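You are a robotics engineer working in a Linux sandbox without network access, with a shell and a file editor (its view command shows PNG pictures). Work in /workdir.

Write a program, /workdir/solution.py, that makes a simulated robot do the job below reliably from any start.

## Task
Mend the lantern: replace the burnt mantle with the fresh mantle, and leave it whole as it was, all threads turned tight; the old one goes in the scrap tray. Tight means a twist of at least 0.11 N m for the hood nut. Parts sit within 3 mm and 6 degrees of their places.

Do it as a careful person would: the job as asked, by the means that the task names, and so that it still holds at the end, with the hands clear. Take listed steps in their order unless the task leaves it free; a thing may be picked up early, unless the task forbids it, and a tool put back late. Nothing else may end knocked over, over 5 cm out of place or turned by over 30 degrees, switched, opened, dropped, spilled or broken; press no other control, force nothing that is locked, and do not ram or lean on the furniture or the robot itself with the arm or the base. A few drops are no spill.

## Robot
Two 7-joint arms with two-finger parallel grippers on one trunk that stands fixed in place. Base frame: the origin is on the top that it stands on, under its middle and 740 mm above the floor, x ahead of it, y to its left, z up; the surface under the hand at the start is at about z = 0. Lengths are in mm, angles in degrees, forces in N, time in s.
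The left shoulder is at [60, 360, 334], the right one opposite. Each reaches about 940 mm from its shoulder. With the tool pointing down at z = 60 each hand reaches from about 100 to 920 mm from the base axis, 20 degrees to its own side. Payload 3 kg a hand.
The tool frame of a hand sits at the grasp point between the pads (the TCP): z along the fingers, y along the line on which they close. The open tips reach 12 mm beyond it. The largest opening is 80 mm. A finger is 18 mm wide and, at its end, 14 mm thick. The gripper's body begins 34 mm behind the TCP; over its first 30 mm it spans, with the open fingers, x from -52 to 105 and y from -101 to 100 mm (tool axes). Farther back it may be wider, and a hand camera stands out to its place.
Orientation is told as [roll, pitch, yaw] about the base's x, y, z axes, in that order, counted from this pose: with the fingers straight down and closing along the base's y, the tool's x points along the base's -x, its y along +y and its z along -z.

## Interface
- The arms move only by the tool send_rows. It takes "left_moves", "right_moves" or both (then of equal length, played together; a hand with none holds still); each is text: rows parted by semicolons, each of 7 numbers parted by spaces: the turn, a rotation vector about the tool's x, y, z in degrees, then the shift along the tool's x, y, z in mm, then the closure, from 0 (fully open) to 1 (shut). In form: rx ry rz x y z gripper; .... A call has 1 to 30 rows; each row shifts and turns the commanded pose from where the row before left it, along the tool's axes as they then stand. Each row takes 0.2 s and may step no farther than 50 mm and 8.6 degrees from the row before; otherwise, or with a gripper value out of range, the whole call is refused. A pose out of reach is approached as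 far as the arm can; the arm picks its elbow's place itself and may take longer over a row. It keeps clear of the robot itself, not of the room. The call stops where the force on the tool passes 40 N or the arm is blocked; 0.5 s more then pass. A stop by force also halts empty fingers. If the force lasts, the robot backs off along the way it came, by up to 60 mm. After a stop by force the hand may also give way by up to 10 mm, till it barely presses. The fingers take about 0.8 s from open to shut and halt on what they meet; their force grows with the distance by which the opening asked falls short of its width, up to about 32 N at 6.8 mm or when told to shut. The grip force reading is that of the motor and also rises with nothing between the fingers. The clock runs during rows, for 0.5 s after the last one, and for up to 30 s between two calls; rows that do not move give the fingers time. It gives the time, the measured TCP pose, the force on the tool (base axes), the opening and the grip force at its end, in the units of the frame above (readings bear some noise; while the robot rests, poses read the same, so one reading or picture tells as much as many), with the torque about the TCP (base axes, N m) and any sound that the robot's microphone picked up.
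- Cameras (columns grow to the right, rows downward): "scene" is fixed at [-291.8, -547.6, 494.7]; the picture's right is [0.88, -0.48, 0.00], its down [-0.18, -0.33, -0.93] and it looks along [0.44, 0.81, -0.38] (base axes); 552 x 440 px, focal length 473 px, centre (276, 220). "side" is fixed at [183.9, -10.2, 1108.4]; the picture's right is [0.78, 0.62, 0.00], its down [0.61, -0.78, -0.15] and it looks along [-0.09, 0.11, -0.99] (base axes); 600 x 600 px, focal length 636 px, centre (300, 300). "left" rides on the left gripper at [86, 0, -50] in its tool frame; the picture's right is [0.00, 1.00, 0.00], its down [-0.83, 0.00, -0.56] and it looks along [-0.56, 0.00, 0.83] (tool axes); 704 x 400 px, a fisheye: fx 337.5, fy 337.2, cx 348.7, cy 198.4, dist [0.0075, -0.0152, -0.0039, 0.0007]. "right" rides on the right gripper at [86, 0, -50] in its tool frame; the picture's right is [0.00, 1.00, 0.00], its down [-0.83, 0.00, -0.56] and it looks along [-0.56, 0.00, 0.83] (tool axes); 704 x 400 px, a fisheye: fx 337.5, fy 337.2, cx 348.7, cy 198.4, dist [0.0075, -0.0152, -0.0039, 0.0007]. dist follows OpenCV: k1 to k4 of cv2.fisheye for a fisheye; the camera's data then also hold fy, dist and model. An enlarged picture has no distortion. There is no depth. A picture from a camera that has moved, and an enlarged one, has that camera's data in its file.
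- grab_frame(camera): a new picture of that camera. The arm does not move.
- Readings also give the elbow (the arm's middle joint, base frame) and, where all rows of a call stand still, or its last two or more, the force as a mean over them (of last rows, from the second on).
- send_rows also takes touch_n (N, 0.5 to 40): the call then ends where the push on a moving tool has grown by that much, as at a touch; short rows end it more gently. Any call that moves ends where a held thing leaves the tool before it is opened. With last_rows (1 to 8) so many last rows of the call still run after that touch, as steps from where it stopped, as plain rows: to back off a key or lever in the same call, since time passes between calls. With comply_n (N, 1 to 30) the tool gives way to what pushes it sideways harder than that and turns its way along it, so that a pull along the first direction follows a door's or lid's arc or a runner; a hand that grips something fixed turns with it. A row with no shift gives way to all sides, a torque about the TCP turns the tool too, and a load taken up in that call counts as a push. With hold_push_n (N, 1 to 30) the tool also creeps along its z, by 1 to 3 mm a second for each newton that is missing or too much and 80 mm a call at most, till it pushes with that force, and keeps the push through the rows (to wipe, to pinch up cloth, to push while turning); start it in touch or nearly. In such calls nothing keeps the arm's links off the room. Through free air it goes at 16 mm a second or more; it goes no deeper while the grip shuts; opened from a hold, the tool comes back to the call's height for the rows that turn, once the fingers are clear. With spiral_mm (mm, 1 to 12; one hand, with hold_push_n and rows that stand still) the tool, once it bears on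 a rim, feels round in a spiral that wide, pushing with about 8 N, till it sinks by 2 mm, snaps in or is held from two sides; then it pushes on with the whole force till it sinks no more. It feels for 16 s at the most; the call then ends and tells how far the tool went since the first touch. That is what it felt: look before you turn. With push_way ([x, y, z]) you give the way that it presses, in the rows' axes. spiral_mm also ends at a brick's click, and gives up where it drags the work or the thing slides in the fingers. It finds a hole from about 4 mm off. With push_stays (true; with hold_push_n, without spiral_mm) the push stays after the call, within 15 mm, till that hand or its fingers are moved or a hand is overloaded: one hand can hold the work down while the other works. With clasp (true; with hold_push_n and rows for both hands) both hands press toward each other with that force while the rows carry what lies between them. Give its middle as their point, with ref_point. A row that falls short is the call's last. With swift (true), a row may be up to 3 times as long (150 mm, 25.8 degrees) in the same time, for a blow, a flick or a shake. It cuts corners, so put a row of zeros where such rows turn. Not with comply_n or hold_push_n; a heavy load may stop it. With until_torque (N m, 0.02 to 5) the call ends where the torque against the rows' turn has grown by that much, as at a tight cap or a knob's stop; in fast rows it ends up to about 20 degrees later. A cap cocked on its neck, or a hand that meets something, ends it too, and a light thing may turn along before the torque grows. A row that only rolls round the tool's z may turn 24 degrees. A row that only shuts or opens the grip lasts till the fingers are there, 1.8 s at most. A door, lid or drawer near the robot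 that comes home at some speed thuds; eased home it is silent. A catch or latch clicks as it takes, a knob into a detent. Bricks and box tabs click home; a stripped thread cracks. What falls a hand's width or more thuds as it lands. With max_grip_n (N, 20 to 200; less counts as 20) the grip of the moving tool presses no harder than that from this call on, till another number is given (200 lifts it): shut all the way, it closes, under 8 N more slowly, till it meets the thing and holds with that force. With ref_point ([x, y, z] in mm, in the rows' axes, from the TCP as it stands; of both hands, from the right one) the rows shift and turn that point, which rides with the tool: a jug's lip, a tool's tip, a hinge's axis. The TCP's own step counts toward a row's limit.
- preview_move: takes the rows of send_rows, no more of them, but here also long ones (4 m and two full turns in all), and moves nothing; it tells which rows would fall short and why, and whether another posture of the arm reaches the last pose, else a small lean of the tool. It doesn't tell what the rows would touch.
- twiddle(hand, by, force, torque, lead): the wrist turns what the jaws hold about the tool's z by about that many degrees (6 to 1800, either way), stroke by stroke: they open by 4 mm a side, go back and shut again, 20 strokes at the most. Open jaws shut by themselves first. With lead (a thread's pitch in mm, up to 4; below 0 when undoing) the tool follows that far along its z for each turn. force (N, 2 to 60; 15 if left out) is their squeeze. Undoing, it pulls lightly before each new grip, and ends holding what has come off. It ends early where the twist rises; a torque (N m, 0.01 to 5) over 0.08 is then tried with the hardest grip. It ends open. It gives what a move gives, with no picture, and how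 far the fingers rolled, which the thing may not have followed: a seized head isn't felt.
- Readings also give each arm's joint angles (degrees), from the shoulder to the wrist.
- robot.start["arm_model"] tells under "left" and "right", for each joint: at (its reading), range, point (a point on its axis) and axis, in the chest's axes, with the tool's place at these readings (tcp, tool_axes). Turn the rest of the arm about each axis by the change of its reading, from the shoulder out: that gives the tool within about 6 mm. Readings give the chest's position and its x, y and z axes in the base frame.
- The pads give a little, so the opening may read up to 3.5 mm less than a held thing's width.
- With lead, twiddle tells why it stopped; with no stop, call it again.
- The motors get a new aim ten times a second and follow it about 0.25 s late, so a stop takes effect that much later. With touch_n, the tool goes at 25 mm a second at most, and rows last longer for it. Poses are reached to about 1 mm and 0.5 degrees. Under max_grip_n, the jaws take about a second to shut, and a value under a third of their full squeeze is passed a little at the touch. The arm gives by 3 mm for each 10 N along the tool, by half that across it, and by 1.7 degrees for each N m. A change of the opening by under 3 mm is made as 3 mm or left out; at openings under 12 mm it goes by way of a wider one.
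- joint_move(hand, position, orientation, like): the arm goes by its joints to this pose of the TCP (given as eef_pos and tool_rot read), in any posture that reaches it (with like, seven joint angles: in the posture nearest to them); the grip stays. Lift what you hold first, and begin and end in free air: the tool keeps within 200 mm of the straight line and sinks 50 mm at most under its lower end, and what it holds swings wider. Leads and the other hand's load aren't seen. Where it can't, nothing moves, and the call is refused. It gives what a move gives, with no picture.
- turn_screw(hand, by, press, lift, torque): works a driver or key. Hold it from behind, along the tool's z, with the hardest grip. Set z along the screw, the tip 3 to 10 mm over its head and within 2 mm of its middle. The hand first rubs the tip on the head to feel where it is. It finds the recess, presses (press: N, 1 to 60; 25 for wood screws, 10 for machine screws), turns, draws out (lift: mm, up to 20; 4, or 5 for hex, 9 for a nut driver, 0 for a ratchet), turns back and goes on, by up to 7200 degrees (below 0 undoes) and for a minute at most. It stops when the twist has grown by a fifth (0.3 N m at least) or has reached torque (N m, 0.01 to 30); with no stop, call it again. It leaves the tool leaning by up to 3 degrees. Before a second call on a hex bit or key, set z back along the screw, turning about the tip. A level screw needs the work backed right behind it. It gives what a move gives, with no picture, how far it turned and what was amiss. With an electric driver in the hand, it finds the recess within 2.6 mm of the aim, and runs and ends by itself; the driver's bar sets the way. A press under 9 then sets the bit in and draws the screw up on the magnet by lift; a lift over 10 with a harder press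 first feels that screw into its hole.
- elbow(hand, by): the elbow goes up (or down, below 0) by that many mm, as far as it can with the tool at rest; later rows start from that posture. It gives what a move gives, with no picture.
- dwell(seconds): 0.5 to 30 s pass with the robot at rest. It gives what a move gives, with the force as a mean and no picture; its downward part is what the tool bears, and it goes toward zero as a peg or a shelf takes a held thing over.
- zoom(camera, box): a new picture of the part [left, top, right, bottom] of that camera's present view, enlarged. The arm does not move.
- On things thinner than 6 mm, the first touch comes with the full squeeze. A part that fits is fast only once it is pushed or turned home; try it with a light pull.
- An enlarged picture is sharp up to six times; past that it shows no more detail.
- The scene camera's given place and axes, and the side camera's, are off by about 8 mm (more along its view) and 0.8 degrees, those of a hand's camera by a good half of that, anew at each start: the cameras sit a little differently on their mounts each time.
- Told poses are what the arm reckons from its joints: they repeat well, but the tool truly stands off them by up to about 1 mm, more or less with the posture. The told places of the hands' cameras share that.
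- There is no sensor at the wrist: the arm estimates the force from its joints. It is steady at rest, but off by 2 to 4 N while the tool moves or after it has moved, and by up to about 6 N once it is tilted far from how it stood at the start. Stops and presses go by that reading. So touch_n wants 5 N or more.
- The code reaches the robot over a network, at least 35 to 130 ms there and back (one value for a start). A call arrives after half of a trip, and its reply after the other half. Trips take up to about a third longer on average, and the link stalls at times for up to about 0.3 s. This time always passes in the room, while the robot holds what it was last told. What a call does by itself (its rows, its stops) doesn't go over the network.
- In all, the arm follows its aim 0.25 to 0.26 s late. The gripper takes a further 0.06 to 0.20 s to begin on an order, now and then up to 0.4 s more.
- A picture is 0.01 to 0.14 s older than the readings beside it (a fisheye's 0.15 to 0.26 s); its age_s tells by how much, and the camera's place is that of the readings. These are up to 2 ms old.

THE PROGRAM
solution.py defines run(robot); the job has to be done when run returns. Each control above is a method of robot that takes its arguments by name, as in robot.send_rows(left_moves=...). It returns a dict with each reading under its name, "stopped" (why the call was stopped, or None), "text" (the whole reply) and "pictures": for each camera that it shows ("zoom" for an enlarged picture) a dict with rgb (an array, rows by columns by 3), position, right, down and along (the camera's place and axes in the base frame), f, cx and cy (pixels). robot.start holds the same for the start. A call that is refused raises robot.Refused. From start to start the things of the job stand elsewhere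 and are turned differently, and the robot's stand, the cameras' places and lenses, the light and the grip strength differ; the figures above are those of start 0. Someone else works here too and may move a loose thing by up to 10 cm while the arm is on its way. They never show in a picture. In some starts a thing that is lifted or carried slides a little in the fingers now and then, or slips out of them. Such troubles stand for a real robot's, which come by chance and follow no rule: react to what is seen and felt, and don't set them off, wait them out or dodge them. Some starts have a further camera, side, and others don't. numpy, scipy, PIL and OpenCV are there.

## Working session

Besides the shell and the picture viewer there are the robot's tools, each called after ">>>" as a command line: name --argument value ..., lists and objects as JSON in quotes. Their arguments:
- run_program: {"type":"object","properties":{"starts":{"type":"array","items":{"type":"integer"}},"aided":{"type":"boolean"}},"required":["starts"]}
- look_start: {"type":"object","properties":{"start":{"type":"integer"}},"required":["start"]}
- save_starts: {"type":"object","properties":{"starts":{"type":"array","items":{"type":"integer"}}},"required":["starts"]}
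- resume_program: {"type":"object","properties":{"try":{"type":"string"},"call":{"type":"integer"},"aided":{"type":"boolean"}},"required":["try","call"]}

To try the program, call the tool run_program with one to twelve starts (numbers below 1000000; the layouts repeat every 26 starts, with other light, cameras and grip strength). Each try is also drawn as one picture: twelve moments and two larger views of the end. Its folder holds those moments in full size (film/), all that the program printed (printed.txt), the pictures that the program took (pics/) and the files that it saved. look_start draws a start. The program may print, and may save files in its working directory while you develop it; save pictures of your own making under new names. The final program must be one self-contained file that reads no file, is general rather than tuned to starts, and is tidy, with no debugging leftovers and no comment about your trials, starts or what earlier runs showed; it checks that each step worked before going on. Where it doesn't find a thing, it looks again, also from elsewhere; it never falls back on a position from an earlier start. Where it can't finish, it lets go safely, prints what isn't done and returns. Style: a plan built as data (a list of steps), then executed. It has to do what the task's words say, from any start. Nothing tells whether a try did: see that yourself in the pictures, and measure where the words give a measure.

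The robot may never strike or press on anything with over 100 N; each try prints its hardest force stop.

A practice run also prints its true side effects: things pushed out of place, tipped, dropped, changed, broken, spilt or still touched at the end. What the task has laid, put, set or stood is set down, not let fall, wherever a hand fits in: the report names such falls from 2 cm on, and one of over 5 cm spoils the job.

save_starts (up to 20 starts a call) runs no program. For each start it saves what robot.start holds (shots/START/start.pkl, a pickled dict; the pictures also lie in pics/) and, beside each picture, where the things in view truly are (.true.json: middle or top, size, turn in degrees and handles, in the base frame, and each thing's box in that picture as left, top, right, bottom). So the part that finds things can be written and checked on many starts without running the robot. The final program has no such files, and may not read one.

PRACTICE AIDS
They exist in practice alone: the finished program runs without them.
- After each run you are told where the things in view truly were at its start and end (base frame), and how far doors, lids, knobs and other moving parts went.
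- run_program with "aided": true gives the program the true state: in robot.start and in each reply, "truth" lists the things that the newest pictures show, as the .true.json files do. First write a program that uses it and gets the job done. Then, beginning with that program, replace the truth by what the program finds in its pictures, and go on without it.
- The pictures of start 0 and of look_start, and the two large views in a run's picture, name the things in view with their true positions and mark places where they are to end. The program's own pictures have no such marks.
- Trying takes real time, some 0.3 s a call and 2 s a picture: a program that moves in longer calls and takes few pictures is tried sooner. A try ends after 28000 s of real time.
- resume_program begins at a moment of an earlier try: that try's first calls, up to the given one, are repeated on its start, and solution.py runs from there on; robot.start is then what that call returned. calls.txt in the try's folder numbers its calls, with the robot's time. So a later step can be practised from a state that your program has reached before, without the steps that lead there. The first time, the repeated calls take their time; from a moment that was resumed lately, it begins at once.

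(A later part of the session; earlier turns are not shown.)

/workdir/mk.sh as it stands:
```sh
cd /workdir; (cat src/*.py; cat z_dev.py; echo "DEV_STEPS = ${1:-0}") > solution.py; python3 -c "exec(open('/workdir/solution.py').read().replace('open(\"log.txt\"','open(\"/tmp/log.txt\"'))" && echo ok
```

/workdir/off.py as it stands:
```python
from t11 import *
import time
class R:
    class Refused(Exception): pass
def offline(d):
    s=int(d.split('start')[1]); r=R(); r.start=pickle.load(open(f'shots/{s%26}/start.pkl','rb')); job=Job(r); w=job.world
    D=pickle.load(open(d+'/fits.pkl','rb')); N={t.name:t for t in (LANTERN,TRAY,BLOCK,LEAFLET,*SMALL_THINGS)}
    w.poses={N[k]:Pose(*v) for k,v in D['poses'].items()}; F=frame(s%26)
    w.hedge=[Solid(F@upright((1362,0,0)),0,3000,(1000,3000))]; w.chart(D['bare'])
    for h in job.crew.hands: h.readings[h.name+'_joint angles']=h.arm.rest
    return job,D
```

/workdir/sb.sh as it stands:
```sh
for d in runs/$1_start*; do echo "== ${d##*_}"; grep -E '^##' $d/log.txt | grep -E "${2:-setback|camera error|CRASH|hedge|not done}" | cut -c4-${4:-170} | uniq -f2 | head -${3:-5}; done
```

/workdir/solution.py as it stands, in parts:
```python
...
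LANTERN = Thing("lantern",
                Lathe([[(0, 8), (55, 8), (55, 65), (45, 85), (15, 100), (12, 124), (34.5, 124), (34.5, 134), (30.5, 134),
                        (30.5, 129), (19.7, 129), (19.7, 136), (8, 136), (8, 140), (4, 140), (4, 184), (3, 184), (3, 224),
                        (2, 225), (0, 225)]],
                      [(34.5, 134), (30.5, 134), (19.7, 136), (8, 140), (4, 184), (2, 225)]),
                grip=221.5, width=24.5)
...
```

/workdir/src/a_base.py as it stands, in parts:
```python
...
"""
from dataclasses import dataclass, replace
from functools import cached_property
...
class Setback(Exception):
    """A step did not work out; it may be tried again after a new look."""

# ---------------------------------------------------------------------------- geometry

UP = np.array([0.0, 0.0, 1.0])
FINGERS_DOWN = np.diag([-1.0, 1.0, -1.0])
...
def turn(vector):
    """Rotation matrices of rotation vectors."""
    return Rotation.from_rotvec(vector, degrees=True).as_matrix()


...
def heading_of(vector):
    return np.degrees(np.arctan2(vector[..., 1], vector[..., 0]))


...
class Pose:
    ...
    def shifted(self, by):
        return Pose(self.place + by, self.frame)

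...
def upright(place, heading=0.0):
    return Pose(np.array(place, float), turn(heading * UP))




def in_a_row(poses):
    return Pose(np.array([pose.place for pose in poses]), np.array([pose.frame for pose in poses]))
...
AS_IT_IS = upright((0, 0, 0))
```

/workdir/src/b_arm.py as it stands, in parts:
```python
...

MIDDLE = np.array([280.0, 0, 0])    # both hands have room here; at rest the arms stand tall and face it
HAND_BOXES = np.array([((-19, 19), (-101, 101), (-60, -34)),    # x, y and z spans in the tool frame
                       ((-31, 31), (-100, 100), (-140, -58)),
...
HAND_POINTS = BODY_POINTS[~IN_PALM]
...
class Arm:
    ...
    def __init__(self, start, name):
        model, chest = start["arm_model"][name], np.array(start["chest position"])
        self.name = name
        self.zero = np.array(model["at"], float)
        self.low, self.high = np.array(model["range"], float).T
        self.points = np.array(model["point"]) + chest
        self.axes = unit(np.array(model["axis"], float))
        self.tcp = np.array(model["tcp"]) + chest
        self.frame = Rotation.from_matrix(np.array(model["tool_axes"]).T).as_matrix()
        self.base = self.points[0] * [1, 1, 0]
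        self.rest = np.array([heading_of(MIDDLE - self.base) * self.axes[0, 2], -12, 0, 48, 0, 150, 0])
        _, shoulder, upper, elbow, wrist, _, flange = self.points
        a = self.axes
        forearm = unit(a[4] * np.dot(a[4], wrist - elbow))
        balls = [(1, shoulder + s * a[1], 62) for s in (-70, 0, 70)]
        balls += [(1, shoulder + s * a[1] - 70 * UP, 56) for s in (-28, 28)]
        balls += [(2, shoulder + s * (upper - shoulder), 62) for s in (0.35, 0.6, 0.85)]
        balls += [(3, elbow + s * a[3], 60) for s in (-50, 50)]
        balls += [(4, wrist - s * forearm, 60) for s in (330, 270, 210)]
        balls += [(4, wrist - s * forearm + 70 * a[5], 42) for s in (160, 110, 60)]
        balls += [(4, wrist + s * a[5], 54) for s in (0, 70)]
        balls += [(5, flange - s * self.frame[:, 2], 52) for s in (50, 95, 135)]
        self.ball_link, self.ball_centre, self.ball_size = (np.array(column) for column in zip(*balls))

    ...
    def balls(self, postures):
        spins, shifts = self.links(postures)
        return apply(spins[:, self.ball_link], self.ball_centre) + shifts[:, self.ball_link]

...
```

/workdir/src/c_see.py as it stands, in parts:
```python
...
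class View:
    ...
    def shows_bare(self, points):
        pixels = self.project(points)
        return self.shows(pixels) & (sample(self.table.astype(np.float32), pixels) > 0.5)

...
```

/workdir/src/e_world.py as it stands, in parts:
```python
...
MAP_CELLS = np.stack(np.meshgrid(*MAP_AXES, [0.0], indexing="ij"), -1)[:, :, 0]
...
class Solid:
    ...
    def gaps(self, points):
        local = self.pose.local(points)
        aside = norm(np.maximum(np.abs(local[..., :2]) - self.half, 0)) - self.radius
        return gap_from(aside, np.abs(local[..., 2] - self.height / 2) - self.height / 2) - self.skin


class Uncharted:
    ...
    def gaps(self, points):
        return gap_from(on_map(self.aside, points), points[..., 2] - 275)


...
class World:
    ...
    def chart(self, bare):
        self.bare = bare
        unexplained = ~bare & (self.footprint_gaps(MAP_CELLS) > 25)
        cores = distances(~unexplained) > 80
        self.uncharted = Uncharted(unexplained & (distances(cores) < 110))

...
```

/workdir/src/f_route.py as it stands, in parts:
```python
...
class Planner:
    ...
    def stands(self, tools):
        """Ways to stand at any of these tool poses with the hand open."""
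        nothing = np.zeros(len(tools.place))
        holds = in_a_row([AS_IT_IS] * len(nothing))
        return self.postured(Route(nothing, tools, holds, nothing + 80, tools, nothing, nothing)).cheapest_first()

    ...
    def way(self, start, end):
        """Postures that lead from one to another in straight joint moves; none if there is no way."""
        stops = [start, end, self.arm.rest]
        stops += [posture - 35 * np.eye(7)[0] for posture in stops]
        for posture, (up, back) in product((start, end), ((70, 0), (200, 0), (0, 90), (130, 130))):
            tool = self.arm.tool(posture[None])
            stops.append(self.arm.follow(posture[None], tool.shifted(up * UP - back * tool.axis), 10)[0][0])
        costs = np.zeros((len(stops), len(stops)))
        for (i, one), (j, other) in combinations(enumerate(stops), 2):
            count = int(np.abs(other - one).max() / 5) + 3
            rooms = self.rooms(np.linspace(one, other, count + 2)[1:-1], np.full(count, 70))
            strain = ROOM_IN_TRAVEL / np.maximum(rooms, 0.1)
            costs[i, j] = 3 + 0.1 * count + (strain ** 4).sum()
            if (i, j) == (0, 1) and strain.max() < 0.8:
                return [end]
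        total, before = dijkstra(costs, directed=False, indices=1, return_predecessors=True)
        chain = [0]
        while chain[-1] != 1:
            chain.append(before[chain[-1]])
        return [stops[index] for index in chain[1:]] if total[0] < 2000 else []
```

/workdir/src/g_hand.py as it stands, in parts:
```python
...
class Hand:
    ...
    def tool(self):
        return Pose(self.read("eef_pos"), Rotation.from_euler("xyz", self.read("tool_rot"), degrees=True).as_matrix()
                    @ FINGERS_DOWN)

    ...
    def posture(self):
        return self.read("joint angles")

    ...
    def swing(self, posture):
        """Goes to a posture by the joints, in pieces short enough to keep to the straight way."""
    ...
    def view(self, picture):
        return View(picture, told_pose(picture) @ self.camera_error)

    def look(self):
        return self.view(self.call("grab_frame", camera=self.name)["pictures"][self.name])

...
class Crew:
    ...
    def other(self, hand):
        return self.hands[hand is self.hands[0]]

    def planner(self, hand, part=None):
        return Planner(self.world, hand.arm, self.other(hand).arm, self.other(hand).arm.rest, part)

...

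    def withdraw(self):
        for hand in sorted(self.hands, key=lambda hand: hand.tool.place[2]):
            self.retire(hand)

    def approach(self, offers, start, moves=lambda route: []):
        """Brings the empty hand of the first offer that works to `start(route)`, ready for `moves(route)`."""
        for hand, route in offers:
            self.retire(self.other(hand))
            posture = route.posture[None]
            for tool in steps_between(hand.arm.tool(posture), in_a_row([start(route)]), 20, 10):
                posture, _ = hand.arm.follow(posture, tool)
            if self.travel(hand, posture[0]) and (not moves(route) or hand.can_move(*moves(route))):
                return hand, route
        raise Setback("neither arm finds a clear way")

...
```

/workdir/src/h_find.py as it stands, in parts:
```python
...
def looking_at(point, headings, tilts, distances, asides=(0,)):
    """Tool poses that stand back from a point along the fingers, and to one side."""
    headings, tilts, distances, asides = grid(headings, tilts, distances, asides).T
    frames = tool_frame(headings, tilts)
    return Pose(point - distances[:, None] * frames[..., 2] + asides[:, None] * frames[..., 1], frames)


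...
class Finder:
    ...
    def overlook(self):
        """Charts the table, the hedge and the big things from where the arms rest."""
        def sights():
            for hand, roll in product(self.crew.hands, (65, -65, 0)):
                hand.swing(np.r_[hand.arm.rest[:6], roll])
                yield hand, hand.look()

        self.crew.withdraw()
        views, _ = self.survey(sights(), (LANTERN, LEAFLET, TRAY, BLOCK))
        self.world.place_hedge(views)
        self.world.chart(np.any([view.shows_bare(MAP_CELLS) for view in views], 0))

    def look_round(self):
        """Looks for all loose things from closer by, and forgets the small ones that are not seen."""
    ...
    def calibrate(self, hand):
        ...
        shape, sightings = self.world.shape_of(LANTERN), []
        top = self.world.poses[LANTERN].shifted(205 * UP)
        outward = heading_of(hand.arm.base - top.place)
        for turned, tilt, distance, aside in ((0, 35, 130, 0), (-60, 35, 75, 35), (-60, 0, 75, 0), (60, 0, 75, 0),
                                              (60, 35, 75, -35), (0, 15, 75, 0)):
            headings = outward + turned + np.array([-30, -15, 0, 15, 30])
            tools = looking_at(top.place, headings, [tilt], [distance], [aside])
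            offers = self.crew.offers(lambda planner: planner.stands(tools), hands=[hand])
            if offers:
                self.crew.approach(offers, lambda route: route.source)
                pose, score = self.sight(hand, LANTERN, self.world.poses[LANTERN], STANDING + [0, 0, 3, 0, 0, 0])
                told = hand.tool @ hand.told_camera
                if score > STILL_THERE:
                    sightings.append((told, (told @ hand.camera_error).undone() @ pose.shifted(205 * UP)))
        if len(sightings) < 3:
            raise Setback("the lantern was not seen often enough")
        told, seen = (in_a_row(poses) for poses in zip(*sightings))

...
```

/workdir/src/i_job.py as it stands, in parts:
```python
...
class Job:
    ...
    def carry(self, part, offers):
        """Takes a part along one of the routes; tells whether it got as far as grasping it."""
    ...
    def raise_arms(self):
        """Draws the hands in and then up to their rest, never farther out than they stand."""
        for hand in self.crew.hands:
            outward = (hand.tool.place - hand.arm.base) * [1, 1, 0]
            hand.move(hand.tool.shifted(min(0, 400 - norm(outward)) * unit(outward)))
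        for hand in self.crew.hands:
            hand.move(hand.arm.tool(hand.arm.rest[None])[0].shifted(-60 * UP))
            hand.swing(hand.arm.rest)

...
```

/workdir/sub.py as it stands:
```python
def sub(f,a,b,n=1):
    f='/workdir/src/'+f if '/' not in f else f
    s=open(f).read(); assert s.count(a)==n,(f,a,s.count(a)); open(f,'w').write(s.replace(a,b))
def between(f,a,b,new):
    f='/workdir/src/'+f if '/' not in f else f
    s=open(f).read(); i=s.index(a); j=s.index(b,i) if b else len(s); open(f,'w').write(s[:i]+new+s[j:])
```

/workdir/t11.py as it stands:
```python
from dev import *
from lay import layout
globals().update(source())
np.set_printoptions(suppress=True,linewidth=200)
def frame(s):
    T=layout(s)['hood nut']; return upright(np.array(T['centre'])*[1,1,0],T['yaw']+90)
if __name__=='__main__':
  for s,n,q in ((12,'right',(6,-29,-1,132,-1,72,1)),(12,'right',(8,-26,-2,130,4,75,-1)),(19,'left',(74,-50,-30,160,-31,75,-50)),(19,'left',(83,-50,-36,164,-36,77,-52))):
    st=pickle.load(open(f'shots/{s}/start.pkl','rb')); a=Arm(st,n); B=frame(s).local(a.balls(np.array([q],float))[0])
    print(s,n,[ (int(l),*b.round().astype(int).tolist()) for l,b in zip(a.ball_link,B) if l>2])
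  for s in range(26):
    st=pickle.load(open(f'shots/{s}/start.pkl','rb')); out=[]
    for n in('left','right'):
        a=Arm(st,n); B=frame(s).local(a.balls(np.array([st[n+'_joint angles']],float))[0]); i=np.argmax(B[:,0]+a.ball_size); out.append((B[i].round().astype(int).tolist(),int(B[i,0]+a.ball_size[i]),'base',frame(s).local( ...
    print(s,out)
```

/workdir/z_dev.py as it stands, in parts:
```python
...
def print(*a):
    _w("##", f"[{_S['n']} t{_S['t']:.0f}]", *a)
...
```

```bash
cd /workdir && cat > e.py <<'EOF'
from sub import *
sub('b_arm.py','''        self.rest = np.array([heading_of(MIDDLE - self.base) * self.axes[0, 2], -12, 0, 48, 0, 150, 0])
''','''        self.tall = np.array([heading_of(MIDDLE - self.base) * self.axes[0, 2], -12, 0, 48, 0, 150, 0])
        self.rest = self.tall
''')
sub('b_arm.py','both hands have room here; at rest the arms stand tall and face it','both hands have room here; the arms stand tall and face it to look')
sub('b_arm.py','''HAND_BOXES =''','''OUTWARD = -np.eye(7)[0]             # the change of posture that turns an arm away from the other
HAND_BOXES =''')
sub('f_route.py','''posture - 35 * np.eye(7)[0] for''','''posture + 35 * OUTWARD for''')
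sub('g_hand.py','''    def withdraw(self):
''','''    def choose_rests(self):
        """Lets each arm rest as far out of the other's way as the hedge allows."""
        for hand in self.hands * 2:
            rests = hand.arm.tall + np.outer([50, 30, 15, 0, -15], OUTWARD)
            rooms = self.planner(hand).rooms(rests, np.full(len(rests), 80))
            hand.arm.rest = rests[np.argmax(rooms[:, [0, 4]].min(1))]

    def withdraw(self):
''')
sub('g_hand.py','''        raise Setback("neither arm finds a clear way")''','''        raise NoWay("neither arm finds a clear way")''')
sub('a_base.py','''

# ---------------------------------------------------------------------------- geometry''','''

class NoWay(Setback):
    """No safe move was found."""


# ---------------------------------------------------------------------------- geometry''')
sub('a_base.py','''turn(heading * UP))




''','''turn(heading * UP))


''')
between('h_find.py','''        """Charts the table, the hedge and the big things''','''        views, _ =''','''        """Charts the table, the hedge and the big things from high above."""
        def sights():
            for hand, roll in product(self.crew.hands, (65, -65, 0)):
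                hand.swing(np.r_[hand.arm.tall[:6], roll])
                yield hand, hand.look()

        self.crew.withdraw()
''')
sub('h_find.py','''        self.world.chart(np.any([view.shows_bare(MAP_CELLS) for view in views], 0))
''','''        self.world.chart(np.any([view.shows_bare(MAP_CELLS) for view in views], 0))
        self.crew.choose_rests()
''')
sub('h_find.py','''            if offers:
                self.crew.approach(offers''','''            with suppress(NoWay):
                self.crew.approach(offers''')
sub('a_base.py','from dataclasses','from contextlib import suppress\nfrom dataclasses')
sub('i_job.py','''hand.arm.tool(hand.arm.rest[None])[0].shifted(-60 * UP))
            hand.swing(hand.arm.rest)''','''hand.arm.tool(hand.arm.tall[None])[0].shifted(-60 * UP))
            hand.swing(hand.arm.tall)''')
sub('/workdir/off.py','''    for h in job.crew.hands: h.readings''','''    job.crew.choose_rests()
    for h in job.crew.hands: h.readings''')
EOF
python3 e.py && cat > t15.py <<'EOF'
from off import *
for d,tu,ti,di,asd in (('runs/025_start4',0,35,130,0),('runs/025_start18',60,35,75,-35),('runs/025_start19',60,35,75,-35),('runs/025_start8',60,35,75,-35)):
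  job,D=offline(d); w=job.world
  for hand in job.crew.hands:
    P=job.crew.planner(hand); top=w.poses[LANTERN].shifted(205*UP)
    tools=looking_at(top.place,heading_of(hand.arm.base-top.place)+tu+np.array([-30,0,30]),[ti],[di],[asd]); r=P.stands(tools)
    print(d,hand.name,(hand.arm.rest-hand.arm.tall)[0], [len(P.way(hand.arm.rest,q)) for q in r.posture[:4]])
EOF
python3 t15.py
```

```text
runs/025_start4 left -50.0 [1, 1, 1, 1]
runs/025_start4 right 14.999999999999993 [0, 0, 0, 0]
runs/025_start18 left -50.0 [1, 1, 1, 1]
runs/025_start18 right -50.0 [1, 1, 1, 1]
runs/025_start19 left 15.0 [2, 2, 2, 2]
runs/025_start19 right -50.0 [1, 1, 1, 1]
runs/025_start8 left -50.0 [1, 1, 1, 1]
runs/025_start8 right -50.0 [1, 1, 1]
```

```bash
cd /workdir && cat > t15.py <<'EOF'
from off import *
for d,tu,ti,di,asd in (('runs/025_start4',0,35,130,0),):
  job,D=offline(d); w=job.world
  hand=job.crew.hands[1]
  P=job.crew.planner(hand); top=w.poses[LANTERN].shifted(205*UP)
  tools=looking_at(top.place,heading_of(hand.arm.base-top.place)+tu+np.array([-30,0,30]),[ti],[di],[asd]); r=P.stands(tools)
  print(hand.arm.rest, r.posture[:4].round())
  Q=np.linspace(hand.arm.rest,r.posture[0],9)
  print(P.rooms(Q,np.full(9,70)).round().astype(int).T)
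  B=hand.arm.balls(Q)
  for i,s in enumerate(P.solids):
    g=(s.gaps(B)-hand.arm.ball_size)[:,hand.arm.ball_link>2].min(1); h=s.gaps(hand.arm.tool(Q).carry(HAND_POINTS)).min(1)
    if min(g.min(),h.min())<30: print(i,len(P.solids),type(s).__name__,getattr(s,'pose',AS_IT_IS).place.round(),g.round(),h.round())
EOF
python3 t15.py
```

```text
[ 73.58202373 -12.           0.          48.           0.         150.           0.        ] [[ 70.  23.  -2.  88.  13. 102.  20.]
 [ 73.  23.  -5.  88.  14. 102.  19.]
 [ 87.  25. -23.  88.  19. 103.  15.]
 [ 54.  24.  17.  89.   7. 101.  24.]]
[[ 60  60  60  60  60  55  60  60  51]
 [ 60  60  60  60  60  60  60  60  60]
 [ 10  15  20  25  30  35  40  45  50]
 [152 156 158 161 163 164 165 166 166]
 [  8  19  30  40  18  -3  60  60  60]
 [ 60  60  60  60  60  60  60  60  60]]
13 56 Solid [1133. -850.    0.] [ 8. 19. 30. 40. 49. 58. 66. 74. 81.] [120. 154. 185. 211. 232. 248. 259. 264. 264.]
34 56 Solid [284. 326. 946.] [304. 220. 141.  75.  18.  -3.  68. 128. 202.] [309. 236. 170. 105.  88. 134. 198. 272. 347.]
```

```bash
cd /workdir && cat > e.py <<'EOF'
from sub import *
sub('g_hand.py','[50, 30, 15, 0, -15]','[80, 50, 30, 15, 0, -15]')
sub('f_route.py','''        stops = [start, end, self.arm.rest]
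        stops += [posture + 35 * OUTWARD for posture in stops]
''','''        stops = [start, end, self.arm.rest, start + 35 * OUTWARD, end + 35 * OUTWARD]
        stops += [np.r_[one[:joints], other[joints:]] for one, other in ((start, end), (end, start)) for joints in (1, 3)]
''')
EOF
python3 e.py && cat > t15.py <<'EOF'
from off import *
for d,tu,ti,di,asd in (('runs/025_start4',0,35,130,0),('runs/025_start4',-60,0,75,0),('runs/025_start4',60,0,75,0),('runs/025_start19',60,35,75,-35)):
  job,D=offline(d); w=job.world
  for hand in job.crew.hands:
    P=job.crew.planner(hand); top=w.poses[LANTERN].shifted(205*UP)
    tools=looking_at(top.place,heading_of(hand.arm.base-top.place)+tu+np.array([-30,0,30]),[ti],[di],[asd]); r=P.stands(tools); t=time.time()
    print(d,hand.name,(hand.arm.rest-hand.arm.tall)[0], [len(P.way(hand.arm.rest,q)) for q in r.posture[:4]], round(time.time()-t,1))
EOF
python3 t15.py; ./mk.sh 0
```

```text
runs/025_start4 left -80.0 [1, 1, 1, 1] 0.1
runs/025_start4 right 14.999999999999993 [2, 2, 2, 1] 3.7
runs/025_start4 left -80.0 [1, 1, 1, 1] 0.1
runs/025_start4 right 14.999999999999993 [2, 2, 2, 2] 3.3
runs/025_start4 left -80.0 [1, 1, 1, 1] 0.1
runs/025_start4 right 14.999999999999993 [2, 2, 2, 2] 3.4
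runs/025_start19 left 15.0 [2, 2, 2, 2] 3.2
runs/025_start19 right -80.0 [1, 1, 1, 1] 0.1
ok
```

>>> run_program --starts '[0,6,13,14]' --aided true

```text
start 0: the program ran to its end; ended at 1527 s after 1226 calls; force stops 0; side effects: lan base was pushed out of place; picture: runs/026_start0/film.png
truly, at the start (base frame, mm): fresh mantle middle [82.0, 239.0, 19.0], turned 140.0 degrees; lantern globe middle [190.0, 50.0, 157.0], turned -90.0 degrees; globe guard middle [190.0, 50.0, 158.0], turned -90.0 degrees; lantern hood middle [190.0, 50.0, 198.0], turned -90.0 degrees; hood nut middle [190.0, 50.0, 216.0], turned -90.0 degrees; burnt mantle middle [190.0, 50.0, 159.0], turned -90.0 degrees; scrap tray inside top [176.0, -145.0, 4.0], turned -67.0 degrees; leaflet middle [403.0, 430.0, 133.0], turned -77.0 degrees
truly, at the end (base frame, mm): fresh mantle middle [82.0, 239.0, 19.0], turned 140.0 degrees; lantern globe middle [411.0, -387.0, 28.0], turned -122.0 degrees; globe guard middle [291.0, -269.0, 29.0], turned -122.0 degrees; lantern hood middle [410.0, -267.0, 11.0], turned -92.0 degrees; hood nut middle [410.0, -147.0, 7.0], turned -105.0 degrees; burnt mantle middle [197.0, -392.0, 19.0], turned -2.0 degrees; scrap tray inside top [176.0, -145.0, 4.0], turned -67.0 degrees
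setbacks 6 ## [1226 t1526] not done: put the burnt mantle in the scrap tray; put on the fresh mantle; put on the globe; put on the guard; put on the hood; put on

start 6: the program ran to its end; ended at 1698 s after 1307 calls; force stops 0; side effects: lan base was pushed out of place; picture: runs/026_start6/film.png
truly, at the start (base frame, mm): fresh mantle middle [223.0, 131.0, 19.0], turned 150.0 degrees; lantern globe middle [240.0, -150.0, 157.0], turned -90.0 degrees; globe guard middle [240.0, -150.0, 158.0], turned -90.0 degrees; lantern hood middle [240.0, -150.0, 198.0], turned -90.0 degrees; hood nut middle [240.0, -150.0, 216.0], turned -90.0 degrees; burnt mantle middle [240.0, -150.0, 159.0], turned -90.0 degrees; scrap tray inside top [242.0, -403.0, 4.0], turned -54.0 degrees; leaflet middle [559.0, 19.0, 133.0], turned -79.0 degrees; scrap tray middle [242.0, -403.0, 15.0], turned -54.0 degrees
truly, at the end (base frame, mm): fresh mantle middle [317.0, -132.0, 159.0], turned 152.0 degrees; lantern globe middle [471.0, -329.0, 28.0], turned -61.0 degrees; globe guard middle [349.0, 62.0, 29.0], turned -121.0 degrees; lantern hood middle [410.0, -238.0, 11.0], turned -91.0 degrees; hood nut middle [382.0, -27.0, 7.0], turned 37.0 degrees; burnt mantle middle [248.0, -399.0, 23.0], turned -62.0 degrees; scrap tray inside top [242.0, -404.0, 4.0], turned -54.0 degrees
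setbacks 7 ## [1307 t1698] not done: put on the globe; put on the guard; put on the hood; put on the nut; tighten the nut; put the lantern back where it stood; w

start 13: the program ran to its end; ended at 1954 s after 1606 calls; force stops 0; side effects: lan base was pushed out of place; picture: runs/026_start13/film.png
truly, at the start (base frame, mm): fresh mantle middle [289.0, 180.0, 19.0], turned 94.0 degrees; lantern globe middle [190.0, 50.0, 157.0], turned -90.0 degrees; globe guard middle [190.0, 50.0, 158.0], turned -90.0 degrees; lantern hood middle [190.0, 50.0, 198.0], turned -90.0 degrees; hood nut middle [190.0, 50.0, 216.0], turned -90.0 degrees; burnt mantle middle [190.0, 50.0, 159.0], turned -90.0 degrees; scrap tray inside top [281.0, -178.0, 4.0], turned -106.0 degrees; leaflet middle [580.0, 280.0, 133.0], turned -96.0 degrees
truly, at the end (base frame, mm): fresh mantle middle [361.0, 218.0, 159.0], turned 94.0 degrees; lantern globe middle [141.0, -119.0, 28.0], turned -61.0 degrees; globe guard middle [259.0, 362.0, 29.0], turned -119.0 degrees; lantern hood middle [439.0, -89.0, 11.0], turned -120.0 degrees; hood nut middle [409.0, 3.0, 7.0], turned 147.0 degrees; burnt mantle middle [294.0, -180.0, 23.0], turned -66.0 degrees; scrap tray inside top [281.0, -177.0, 4.0], turned -106.0 degrees
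setbacks 11 ## [1606 t1954] not done: put on the globe; put on the guard; put on the hood; put on the nut; tighten the nut; put the lantern back where it stood; w

start 14: the program ran to its end; ended at 826 s after 596 calls; force stops 0; side effects: none; picture: runs/026_start14/film.png
truly, at the start (base frame, mm): fresh mantle middle [243.0, -217.0, 19.0], turned -72.0 degrees; lantern globe middle [160.0, 0.0, 157.0], turned 90.0 degrees; globe guard middle [160.0, 0.0, 158.0], turned 90.0 degrees; lantern hood middle [160.0, 0.0, 198.0], turned 90.0 degrees; hood nut middle [160.0, 0.0, 216.0], turned 90.0 degrees; scrap tray inside top [185.0, 201.0, 4.0], turned 104.0 degrees
truly, at the end (base frame, mm): fresh mantle middle [160.0, 6.0, 159.0], turned -85.0 degrees; lantern globe middle [380.0, 208.0, 28.0], turned -179.0 degrees; globe guard middle [351.0, -92.0, 29.0], turned 122.0 degrees; lantern hood middle [350.0, 88.0, 11.0], turned 90.0 degrees; hood nut middle [381.0, -1.0, 7.0], turned 55.0 degrees; burnt mantle middle [193.0, 201.0, 23.0], turned 70.0 degrees; scrap tray inside top [185.0, 201.0, 4.0], turned 104.0 degrees
setbacks 14 ## [596 t826] not done: put on the fresh mantle; put on the globe; put on the guard; put on the hood; put on the nut; tighten the nut; put the lantern
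```

```bash
cd /workdir; ./sb.sh 026 '.' 45 150
```

```text
== start0
[0 t0] raise the arms
[6 t13] look over the table
hedge [('360', '-0')]
[22 t54] calibrate the left camera
camera error left (4.7,-0.0,-2.6) (0.08,0.02,-0.03) lantern (189.7,49.3,0.0)
[37 t74] calibrate the right camera
camera error right (-3.6,1.1,-3.7) (-0.11,0.01,0.12) lantern (191.0,48.7,0.0)
[54 t100] find the other things
[77 t122] clear the way for the fresh mantle
[90 t144] unscrew the nut
[227 t336] take off the nut
[244 t365] take off the hood
[262 t394] take off the guard
[282 t429] take off the globe
[300 t462] put the burnt mantle in the scrap tray
[344 t528]   setback: the left arm stopped: out of reach
hedge [('259', '-0')]
[500 t714]   setback: joint_move was refused: it found no way there; nothing moved
hedge [('259', '-0')]
[654 t894]   setback: joint_move was refused: it found no way there; nothing moved
hedge [('259', '-0')]
[799 t1060]   setback: joint_move was refused: it found no way there; nothing moved
hedge [('258', '-0')]
[942 t1175]   setback: joint_move was refused: it found no way there; nothing moved
hedge [('260', '-0')]
[1086 t1374]   setback: joint_move was refused: it found no way there; nothing moved
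hedge [('259', '-0')]
[1226 t1526] not done: put the burnt mantle in the scrap tray; put on the fresh mantle; put on the globe; put on the guard; put on the hood; put on
world {'lantern': '(297.4,-12.3,2.9)', 'leaflet': '(307.4,406.5,1.1)', 'scrap tray': '(181.0,-146.3,2.8)', 'mantle block': '(181.6,247.0,-2.1)', 'f
== start13
[0 t0] raise the arms
[6 t13] look over the table
hedge [('373', '-0')]
[36 t70] calibrate the left camera
camera error left (-1.4,-1.7,6.9) (0.04,-0.09,-0.03) lantern (189.6,49.6,0.0)
[51 t91] calibrate the right camera
camera error right (-1.9,1.6,2.0) (0.06,-0.04,-0.08) lantern (190.1,48.9,0.0)
[68 t117] find the other things
[110 t154] clear the way for the fresh mantle
[110 t154] unscrew the nut
[242 t342] take off the nut
[259 t372] take off the hood
[277 t402] take off the guard
[294 t434] take off the globe
[301 t452]   setback: the left arm did not get to its posture: None
hedge [('374', '0')]
[401 t566] put the burnt mantle in the scrap tray
[419 t596] put on the fresh mantle
[440 t633]   setback: the fresh mantle does not sit in its place
hedge [('374', '-0')]
[574 t781]   setback: the fresh mantle is not where it was expected
hedge [('289', '-0')]
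[735 t964]   setback: the fresh mantle is not where it was expected
hedge [('199', '-1')]
[848 t1070]   setback: there is no room to move the lantern
hedge [('199', '-1')]
[1023 t1273] put on the globe
[1034 t1292]   setback: the globe is not where it was expected
hedge [('199', '-1')]
[1105 t1371]   setback: there is no room to move the lantern
hedge [('202', '-0')]
[1174 t1449]   setback: there is no room to move the lantern
hedge [('204', '-0')]
[1292 t1587]   setback: the globe is not where it was expected
hedge [('200', '-1')]
[1409 t1722]   setback: the globe is not where it was expected
hedge [('200', '-1')]
[1532 t1865]   setback: the globe is not where it was expected
hedge [('204', '-0')]
[1606 t1954] not done: put on the globe; put on the guard; put on the hood; put on the nut; tighten the nut; put the lantern back where it stood; w
world {'lantern': '(360.4,215.6,3.9)', 'leaflet': '(481.1,295.5,5.6)', 'scrap tray': '(278.5,-176.2,-0.4)', 'mantle block': '(181.6,251.4,0.2)', 'h
== start14
[0 t0] raise the arms
[6 t14] look over the table
hedge [('351', '180')]
[23 t54] calibrate the left camera
camera error left (-2.1,1.7,8.0) (-0.01,-0.07,-0.02) lantern (161.0,0.7,0.0)
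[38 t75] calibrate the right camera
camera error right (-0.1,-2.0,-3.6) (0.07,-0.16,-0.04) lantern (159.5,1.4,0.0)
[53 t96] find the other things
[78 t116] clear the way for the fresh mantle
[78 t116] unscrew the nut
[216 t312] take off the nut
[233 t344] take off the hood
[251 t376] take off the guard
[270 t410] take off the globe
[288 t443] put the burnt mantle in the scrap tray
[308 t476] put on the fresh mantle
[333 t515]   setback: the fresh mantle does not sit in its place
hedge [('356', '180')]
[474 t684]   setback: the left arm did not get to its posture: stopped (left hand): the arm was blocked; the commanded pose is now the measured one
hedge [('357', '180')]
[574 t796]   setback: the left arm did not get to its posture: None
hedge [('57', '180')]
[596 t826]   setback: neither arm finds a clear way
[596 t826]   setback: there is no room to move the lantern
[596 t826]   setback: the left arm finds no way to its rest
[596 t826]   setback: neither arm finds a clear way
[596 t826]   setback: there is no room to move the lantern
[596 t826]   setback: the left arm finds no way to its rest
[596 t826]   setback: neither arm finds a clear way
[596 t826]   setback: there is no room to move the lantern
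[596 t826]   setback: the left arm finds no way to its rest
[596 t826]   setback: neither arm finds a clear way
[596 t826]   setback: the left arm finds no way to its rest
[596 t826] not done: put on the fresh mantle; put on the globe; put on the guard; put on the hood; put on the nut; tighten the nut; put the lantern
world {'lantern': '(157.0,7.9,3.2)', 'scrap tray': '(180.1,202.1,1.2)', 'mantle block': '(164.9,-198.4,-1.4)', 'leaflet': '(-86.1,-246.4,-2.2)', 'h
== start6
[0 t0] raise the arms
[6 t13] look over the table
hedge [('372', '1')]
[27 t57] calibrate the left camera
camera error left (-0.1,-1.3,2.6) (0.03,0.04,0.00) lantern (239.2,-151.3,0.0)
[39 t76] calibrate the right camera
camera error right (1.8,-2.1,-3.3) (-0.01,-0.04,-0.00) lantern (240.9,-150.8,0.0)
[56 t104] find the other things
[97 t152] clear the way for the fresh mantle
[97 t152] unscrew the nut
[264 t401] take off the nut
[266 t407]   setback: the left arm did not get to its posture: None
hedge [('367', '0')]
[339 t536] take off the hood
[357 t568] take off the guard
[375 t603] take off the globe
[394 t642] put the burnt mantle in the scrap tray
[414 t678] put on the fresh mantle
[438 t721] put on the globe
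[441 t728]   setback: the left arm did not get to its posture: stopped (left hand): the arm was blocked; the commanded pose is now the measured one
hedge [('363', '-0')]
[630 t963]   setback: there is no room to move the lantern
hedge [('336', '-0')]
[767 t1074]   setback: there is no room to move the lantern
hedge [('347', '1')]
[904 t1222]   setback: there is no room to move the lantern
hedge [('337', '0')]
[1037 t1368]   setback: there is no room to move the lantern
hedge [('297', '0')]
[1171 t1515]   setback: there is no room to move the lantern
hedge [('286', '-0')]
[1307 t1698] not done: put on the globe; put on the guard; put on the hood; put on the nut; tighten the nut; put the lantern back where it stood; w
world {'lantern': '(314.9,-132.4,1.1)', 'leaflet': '(461.7,-0.9,1.5)', 'scrap tray': '(240.4,-400.0,0.6)', 'mantle block': '(226.4,46.8,0.7)', 'hoo
```

```bash
cd /workdir && cat > lg.sh <<'EOF'
# lg.sh run start from to [width]
awk -v a=$3 -v b=$4 '{ if ($1 ~ /^[0-9]+$/) n=$1; if (n>=a && n<=b) print }' runs/$1_start$2/log.txt | grep -v ' zoom ' | sed 's/send_ /s /; s/  */ /g' | cut -c1-${5:-200}
EOF
chmod +x lg.sh; ./lg.sh 026 0 300 350; echo; grep -n "REFUSED" runs/026_start0/log.txt | head -3;  ./lg.sh 026 0 493 500
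```

```text
 fit 300 globe foot (411.7,-388.9,-1.5) ax (0.00,0.00,1.00) yaw-30 moved (-0.3,-0.9,-1.5) score 0.41 ERR (0.7,-1.9,-2.0) tilt0
## [300 t462] put the burnt mantle in the scrap tray
301 right joint t466 r1 (388.0,-256.1,321.6) h280 t44 F (0.5,-0.6,1.1) M (0.20,0.02,0.03) w63.6 q (62,-26,-22,147,-44,88,-42) 
302 right joint t468 r1 (377.6,-172.4,601.1) h242 t25 F (0.2,1.6,0.8) M (0.01,0.14,-0.11) w63.6 q (56,-19,-10,97,-22,119,-21) 
303 right joint t470 r1 (209.2,-171.7,804.1) h231 t6 F (0.3,-1.0,2.4) M (0.18,0.07,-0.05) w63.6 q (54,-12,-1,48,-1,150,1) 
304 right joint t472 r1 (292.2,-298.4,804.1) h195 t6 F (-0.4,0.2,-0.6) M (0.02,0.10,0.11) w63.6 q (17,-12,-1,48,-1,150,0) 
305 right joint t474 r1 (283.2,-448.4,803.5) h159 t6 F (-0.4,-1.1,0.0) M (0.13,0.12,-0.12) w63.6 q (-20,-12,-1,48,0,150,0) 
306 left joint t476 r1 (296.1,315.7,803.6) h170 t6 F (-0.4,0.0,-0.1) M (-0.02,-0.04,-0.05) w79.9 q (10,-12,1,48,-0,150,-0) 
307 left joint t478 r1 (237.2,197.0,803.6) h137 t6 F (0.8,0.8,-0.9) M (-0.17,0.19,-0.09) w79.9 q (41,-12,1,48,0,150,-0) 
308 left joint t480 r1 (372.7,-3.9,550.0) h131 t24 F (-0.4,-1.4,-0.2) M (-0.03,-0.06,-0.14) w79.9 q (43,6,8,77,-3,122,2) 
309 left joint t481 r1 (318.5,-52.3,213.5) h120 t40 F (0.0,-0.9,-0.4) M (-0.02,0.13,-0.22) w79.9 q (43,23,17,105,-6,93,3) 
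310 left preview_move left hand would fall short: row 3, 4 (row 3: the arm would meet the robot's body; short by 24.0 mm and 1.0 degrees; another posture of the arm reaches the last pose)
311 left joint t483 r1 (289.4,-56.5,213.6) h80 t40 F (-0.4,-1.7,-0.7) M (0.11,-0.03,-0.09) w79.9 q (55,17,15,114,-23,86,-20) 
312 left preview_move left hand would fall short: row 3, 4 (row 3: the arm would meet the robot's body; short by 22.0 mm and 2.0 degrees; another posture of the arm reaches the last pose)
313 left joint t485 r1 (318.7,-52.0,213.5) h120 t40 F (-2.2,-1.4,-2.5) M (0.10,-0.05,-0.41) w79.9 q (16,31,48,104,-17,96,13) 
314 left preview_move left hand would fall short: row 3, 4 (row 3: the arm would meet the robot's body; short by 22.0 mm and 1.0 degrees; another posture of the arm reaches the last pose)
315 left joint t487 r1 (274.9,-51.7,213.5) h60 t40 F (-0.1,-0.9,1.5) M (-0.03,0.07,-0.03) w79.9 q (15,22,62,122,-43,87,-21) 
316 left preview_move left hand would fall short: row 3, 4 (row 3: the arm would meet the robot's body; short by 22.0 mm and 4.0 degrees; another posture of the arm reaches the last pose)
317 left joint t489 r1 (288.6,-54.6,289.1) h60 t47 F (-0.6,-1.3,-0.7) M (0.08,-0.01,-0.05) w79.9 q (46,11,30,115,-35,94,-32) 
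318 left joint t491 r1 (274.3,-51.8,413.5) h60 t40 F (-1.4,-0.5,0.7) M (-0.07,0.06,-0.05) w79.9 q (64,-1,11,108,-28,102,-43) 
319 left joint t492 r1 (274.5,-52.1,213.6) h60 t40 F (-1.1,-1.4,2.8) M (-0.23,0.16,-0.08) w79.9 q (73,11,1,123,-29,78,-32) 
320 left preview_move left hand would fall short: row 3, 4 (row 3: the arm would meet the robot's body; short by 21.0 mm and 4.0 degrees; another posture of the arm reaches the last pose)
321 left joint t494 r1 (318.7,-52.1,213.3) h120 t40 F (-1.4,0.9,-2.0) M (-0.13,0.10,-0.22) w79.9 q (69,23,-12,105,2,93,-4) 
322 left preview_move every row is in reach
 route left of 7 cost 2.35 src (297,-13,139) goal (190,-167,6) open 40 h120 t40 lift 70.0
323 left s t495 r1 (319.1,-51.1,213.1) h120 t40 F (-1.0,-0.8,-1.6) M (-0.04,0.03,-0.36) w40.1 q 
 fit 324 lantern foot (295.4,-12.2,0.7) ax (0.00,0.00,1.00) yaw0 moved (0.8,-1.0,2.0) score 0.42 
325 left s t496 r1 (316.8,-50.5,215.7) h120 t40 F (0.3,-1.9,-1.4) M (0.10,0.06,-0.31) w40.1 q 
326 left s t500 r13 {'touch_n': 8} (297.7,-14.6,166.2) h120 t40 F (-1.5,-1.5,-1.1) M (0.08,-0.13,-0.21) w40.1 q 
327 left s t501 r1 {'max_grip_n': 20} (297.7,-14.7,166.1) h120 t40 F (-1.5,-1.5,-0.9) M (0.07,-0.13,-0.20) w23.8 q 
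328 left s t504 r9 (297.0,-14.7,265.4) h120 t40 F (-1.3,-1.3,-1.6) M (0.12,0.01,-0.17) w23.8 q 
329 left s t507 r12 (223.4,-225.7,99.8) h120 t40 F (-1.2,-0.4,-2.1) M (0.03,0.08,-0.29) w23.8 q 
 fit 330 scrap tray foot (175.1,-147.2,-1.2) ax (0.00,0.00,1.00) yaw113 moved (0.2,-0.0,-2.8) score 0.69 ERR (-0.9,-2.2,-1.2) tilt0
331 left s t510 r4 (185.9,-169.0,97.5) h119 t40 F (-2.0,-2.5,-2.2) M (0.17,-0.08,-0.42) w23.8 q 
 fit 332 fresh mantle foot (185.2,-169.1,71.0) ax (-0.02,0.05,1.00) yaw-1 moved (0.4,-2.2,-1.4) score 0.52 ERR (0.8,-2.1,-1.0) tilt0
333 left s t511 r1 (184.2,-168.8,98.4) h119 t43 F (-0.4,-2.5,-1.1) M (0.04,0.01,-0.40) w23.8 q 
334 left s t512 r1 (185.2,-168.9,80.8) h119 t43 F (-1.4,-1.7,-0.6) M (-0.04,-0.10,-0.34) w23.8 q 
335 left s t514 r6 (185.1,-168.7,151.1) h119 t43 F (-1.6,-2.4,-1.2) M (0.12,-0.07,-0.45) w23.8 q 
336 left s t517 r13 (258.6,-357.7,96.2) h209 t43 F (-0.6,3.2,-0.7) M (-0.35,-0.13,-0.12) w23.8 q 
337 left s t518 r4 (201.3,-388.5,96.6) h210 t43 F (0.3,1.7,-1.1) M (-0.13,-0.03,-0.15) w23.8 q 
 fit 338 fresh mantle foot (199.9,-389.6,69.8) ax (-0.01,-0.01,1.00) yaw90 moved (-0.1,0.1,-0.3) score 0.59 ERR (1.6,0.2,-1.2) tilt3
339 left s t520 r1 (201.0,-388.4,96.7) h209 t44 F (-1.1,2.6,0.7) M (-0.22,-0.25,-0.12) w23.8 q 
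340 left s t521 r1 (202.6,-389.0,72.0) h210 t44 F (-0.9,1.5,-0.3) M (-0.16,-0.22,-0.23) w23.8 q 
341 left s t525 r19 {'touch_n': 6} (201.8,-389.4,26.3) h210 t43 F (-0.9,3.4,3.8) M (-0.12,-0.13,-0.10) w23.8 q 
342 left s t526 r1 (201.7,-389.5,24.2) h210 t43 F (0.5,1.6,-0.5) M (-0.13,0.00,-0.17) w39.8 q 
343 left s t528 r6 (240.9,-365.8,73.7) h209 t44 F (1.6,0.3,-1.6) M (-0.22,0.17,-0.39) w39.8 q 
 fit 344 fresh mantle foot (198.0,-391.0,-1.8) ax (0.00,0.00,1.00) yaw90 moved (0.0,-1.0,-1.8) score 0.50 ERR (1.0,1.0,-1.8) tilt0
## [344 t528] setback: the left arm stopped: out of reach
345 left s t530 r5 (268.2,-351.0,106.6) h210 t44 F (0.8,0.7,-3.4) M (-0.31,0.17,-0.22) w39.8 q 
346 left joint t532 r1 (267.2,-351.4,307.8) h210 t44 F (0.1,2.3,-1.1) M (-0.21,-0.11,-0.21) w39.8 q (28,48,54,79,7,61,95) 
347 left joint t534 r1 (416.7,-122.4,548.8) h172 t12 F (-0.4,-0.2,0.2) M (-0.02,-0.14,-0.16) w39.8 q (30,18,26,64,4,105,47) 
348 left joint t537 r1 (266.7,236.8,803.9) h149 t6 F (0.9,-2.2,0.0) M (0.15,0.12,-0.07) w39.8 q (29,-12,1,48,0,150,-0) 
349 left joint t539 r1 (284.2,447.3,803.6) h202 t6 F (0.7,-1.6,-1.1) M (0.11,-0.02,-0.12) w39.8 q (-20,-12,-1,48,-0,150,1) 
350 left joint t542 r1 (287.7,283.4,803.3) h194 t6 F (0.2,0.5,-0.2) M (-0.18,0.05,-0.13) w39.8 q (19,-12,-0,49,-0,150,33) 

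1065:500 left joint_move REFUSED joint_move was refused: it found no way there; nothing moved
1522:654 left joint_move REFUSED joint_move was refused: it found no way there; nothing moved
1954:799 left joint_move REFUSED joint_move was refused: it found no way there; nothing moved
493 left joint t706 r1 (296.9,319.0,804.3) h170 t6 F (-0.3,0.7,1.2) M (-0.18,0.06,-0.08) w39.8 q (9,-12,0,48,-0,150,-0) 
494 left joint t707 r1 (240.8,202.8,804.8) h139 t6 F (2.2,0.4,1.2) M (-0.12,0.28,-0.16) w39.8 q (38,-12,2,48,0,150,-1) 
495 left joint t709 r1 (372.7,-154.8,552.0) h79 t10 F (-0.9,-0.5,1.2) M (-0.17,0.01,-0.15) w39.8 q (40,24,32,53,-16,114,-37) 
496 left joint t711 r1 (226.7,-387.8,284.9) h20 t20 F (1.0,2.0,1.5) M (-0.21,0.12,-0.13) w39.8 q (42,59,60,60,-30,77,-73) 
497 left joint t712 r1 (227.4,-388.1,85.7) h20 t20 F (0.5,-0.9,0.5) M (0.02,-0.04,-0.17) w39.8 q (42,73,54,66,-36,60,-75) 
498 left preview_move left hand would fall short: row 3, 4, 5 (row 3: the arm would meet the robot's body; short by 161.0 mm and 28.0 degrees; another posture of the arm reaches the last pose)
499 left joint t714 r1 (256.4,-377.8,170.0) h20 t20 F (0.9,-0.6,-1.3) M (-0.06,0.04,-0.11) w39.8 q (38,65,56,67,-32,66,-76) 
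500 left joint_move REFUSED joint_move was refused: it found no way there; nothing moved
## [500 t714] setback: joint_move was refused: it found no way there; nothing moved
```

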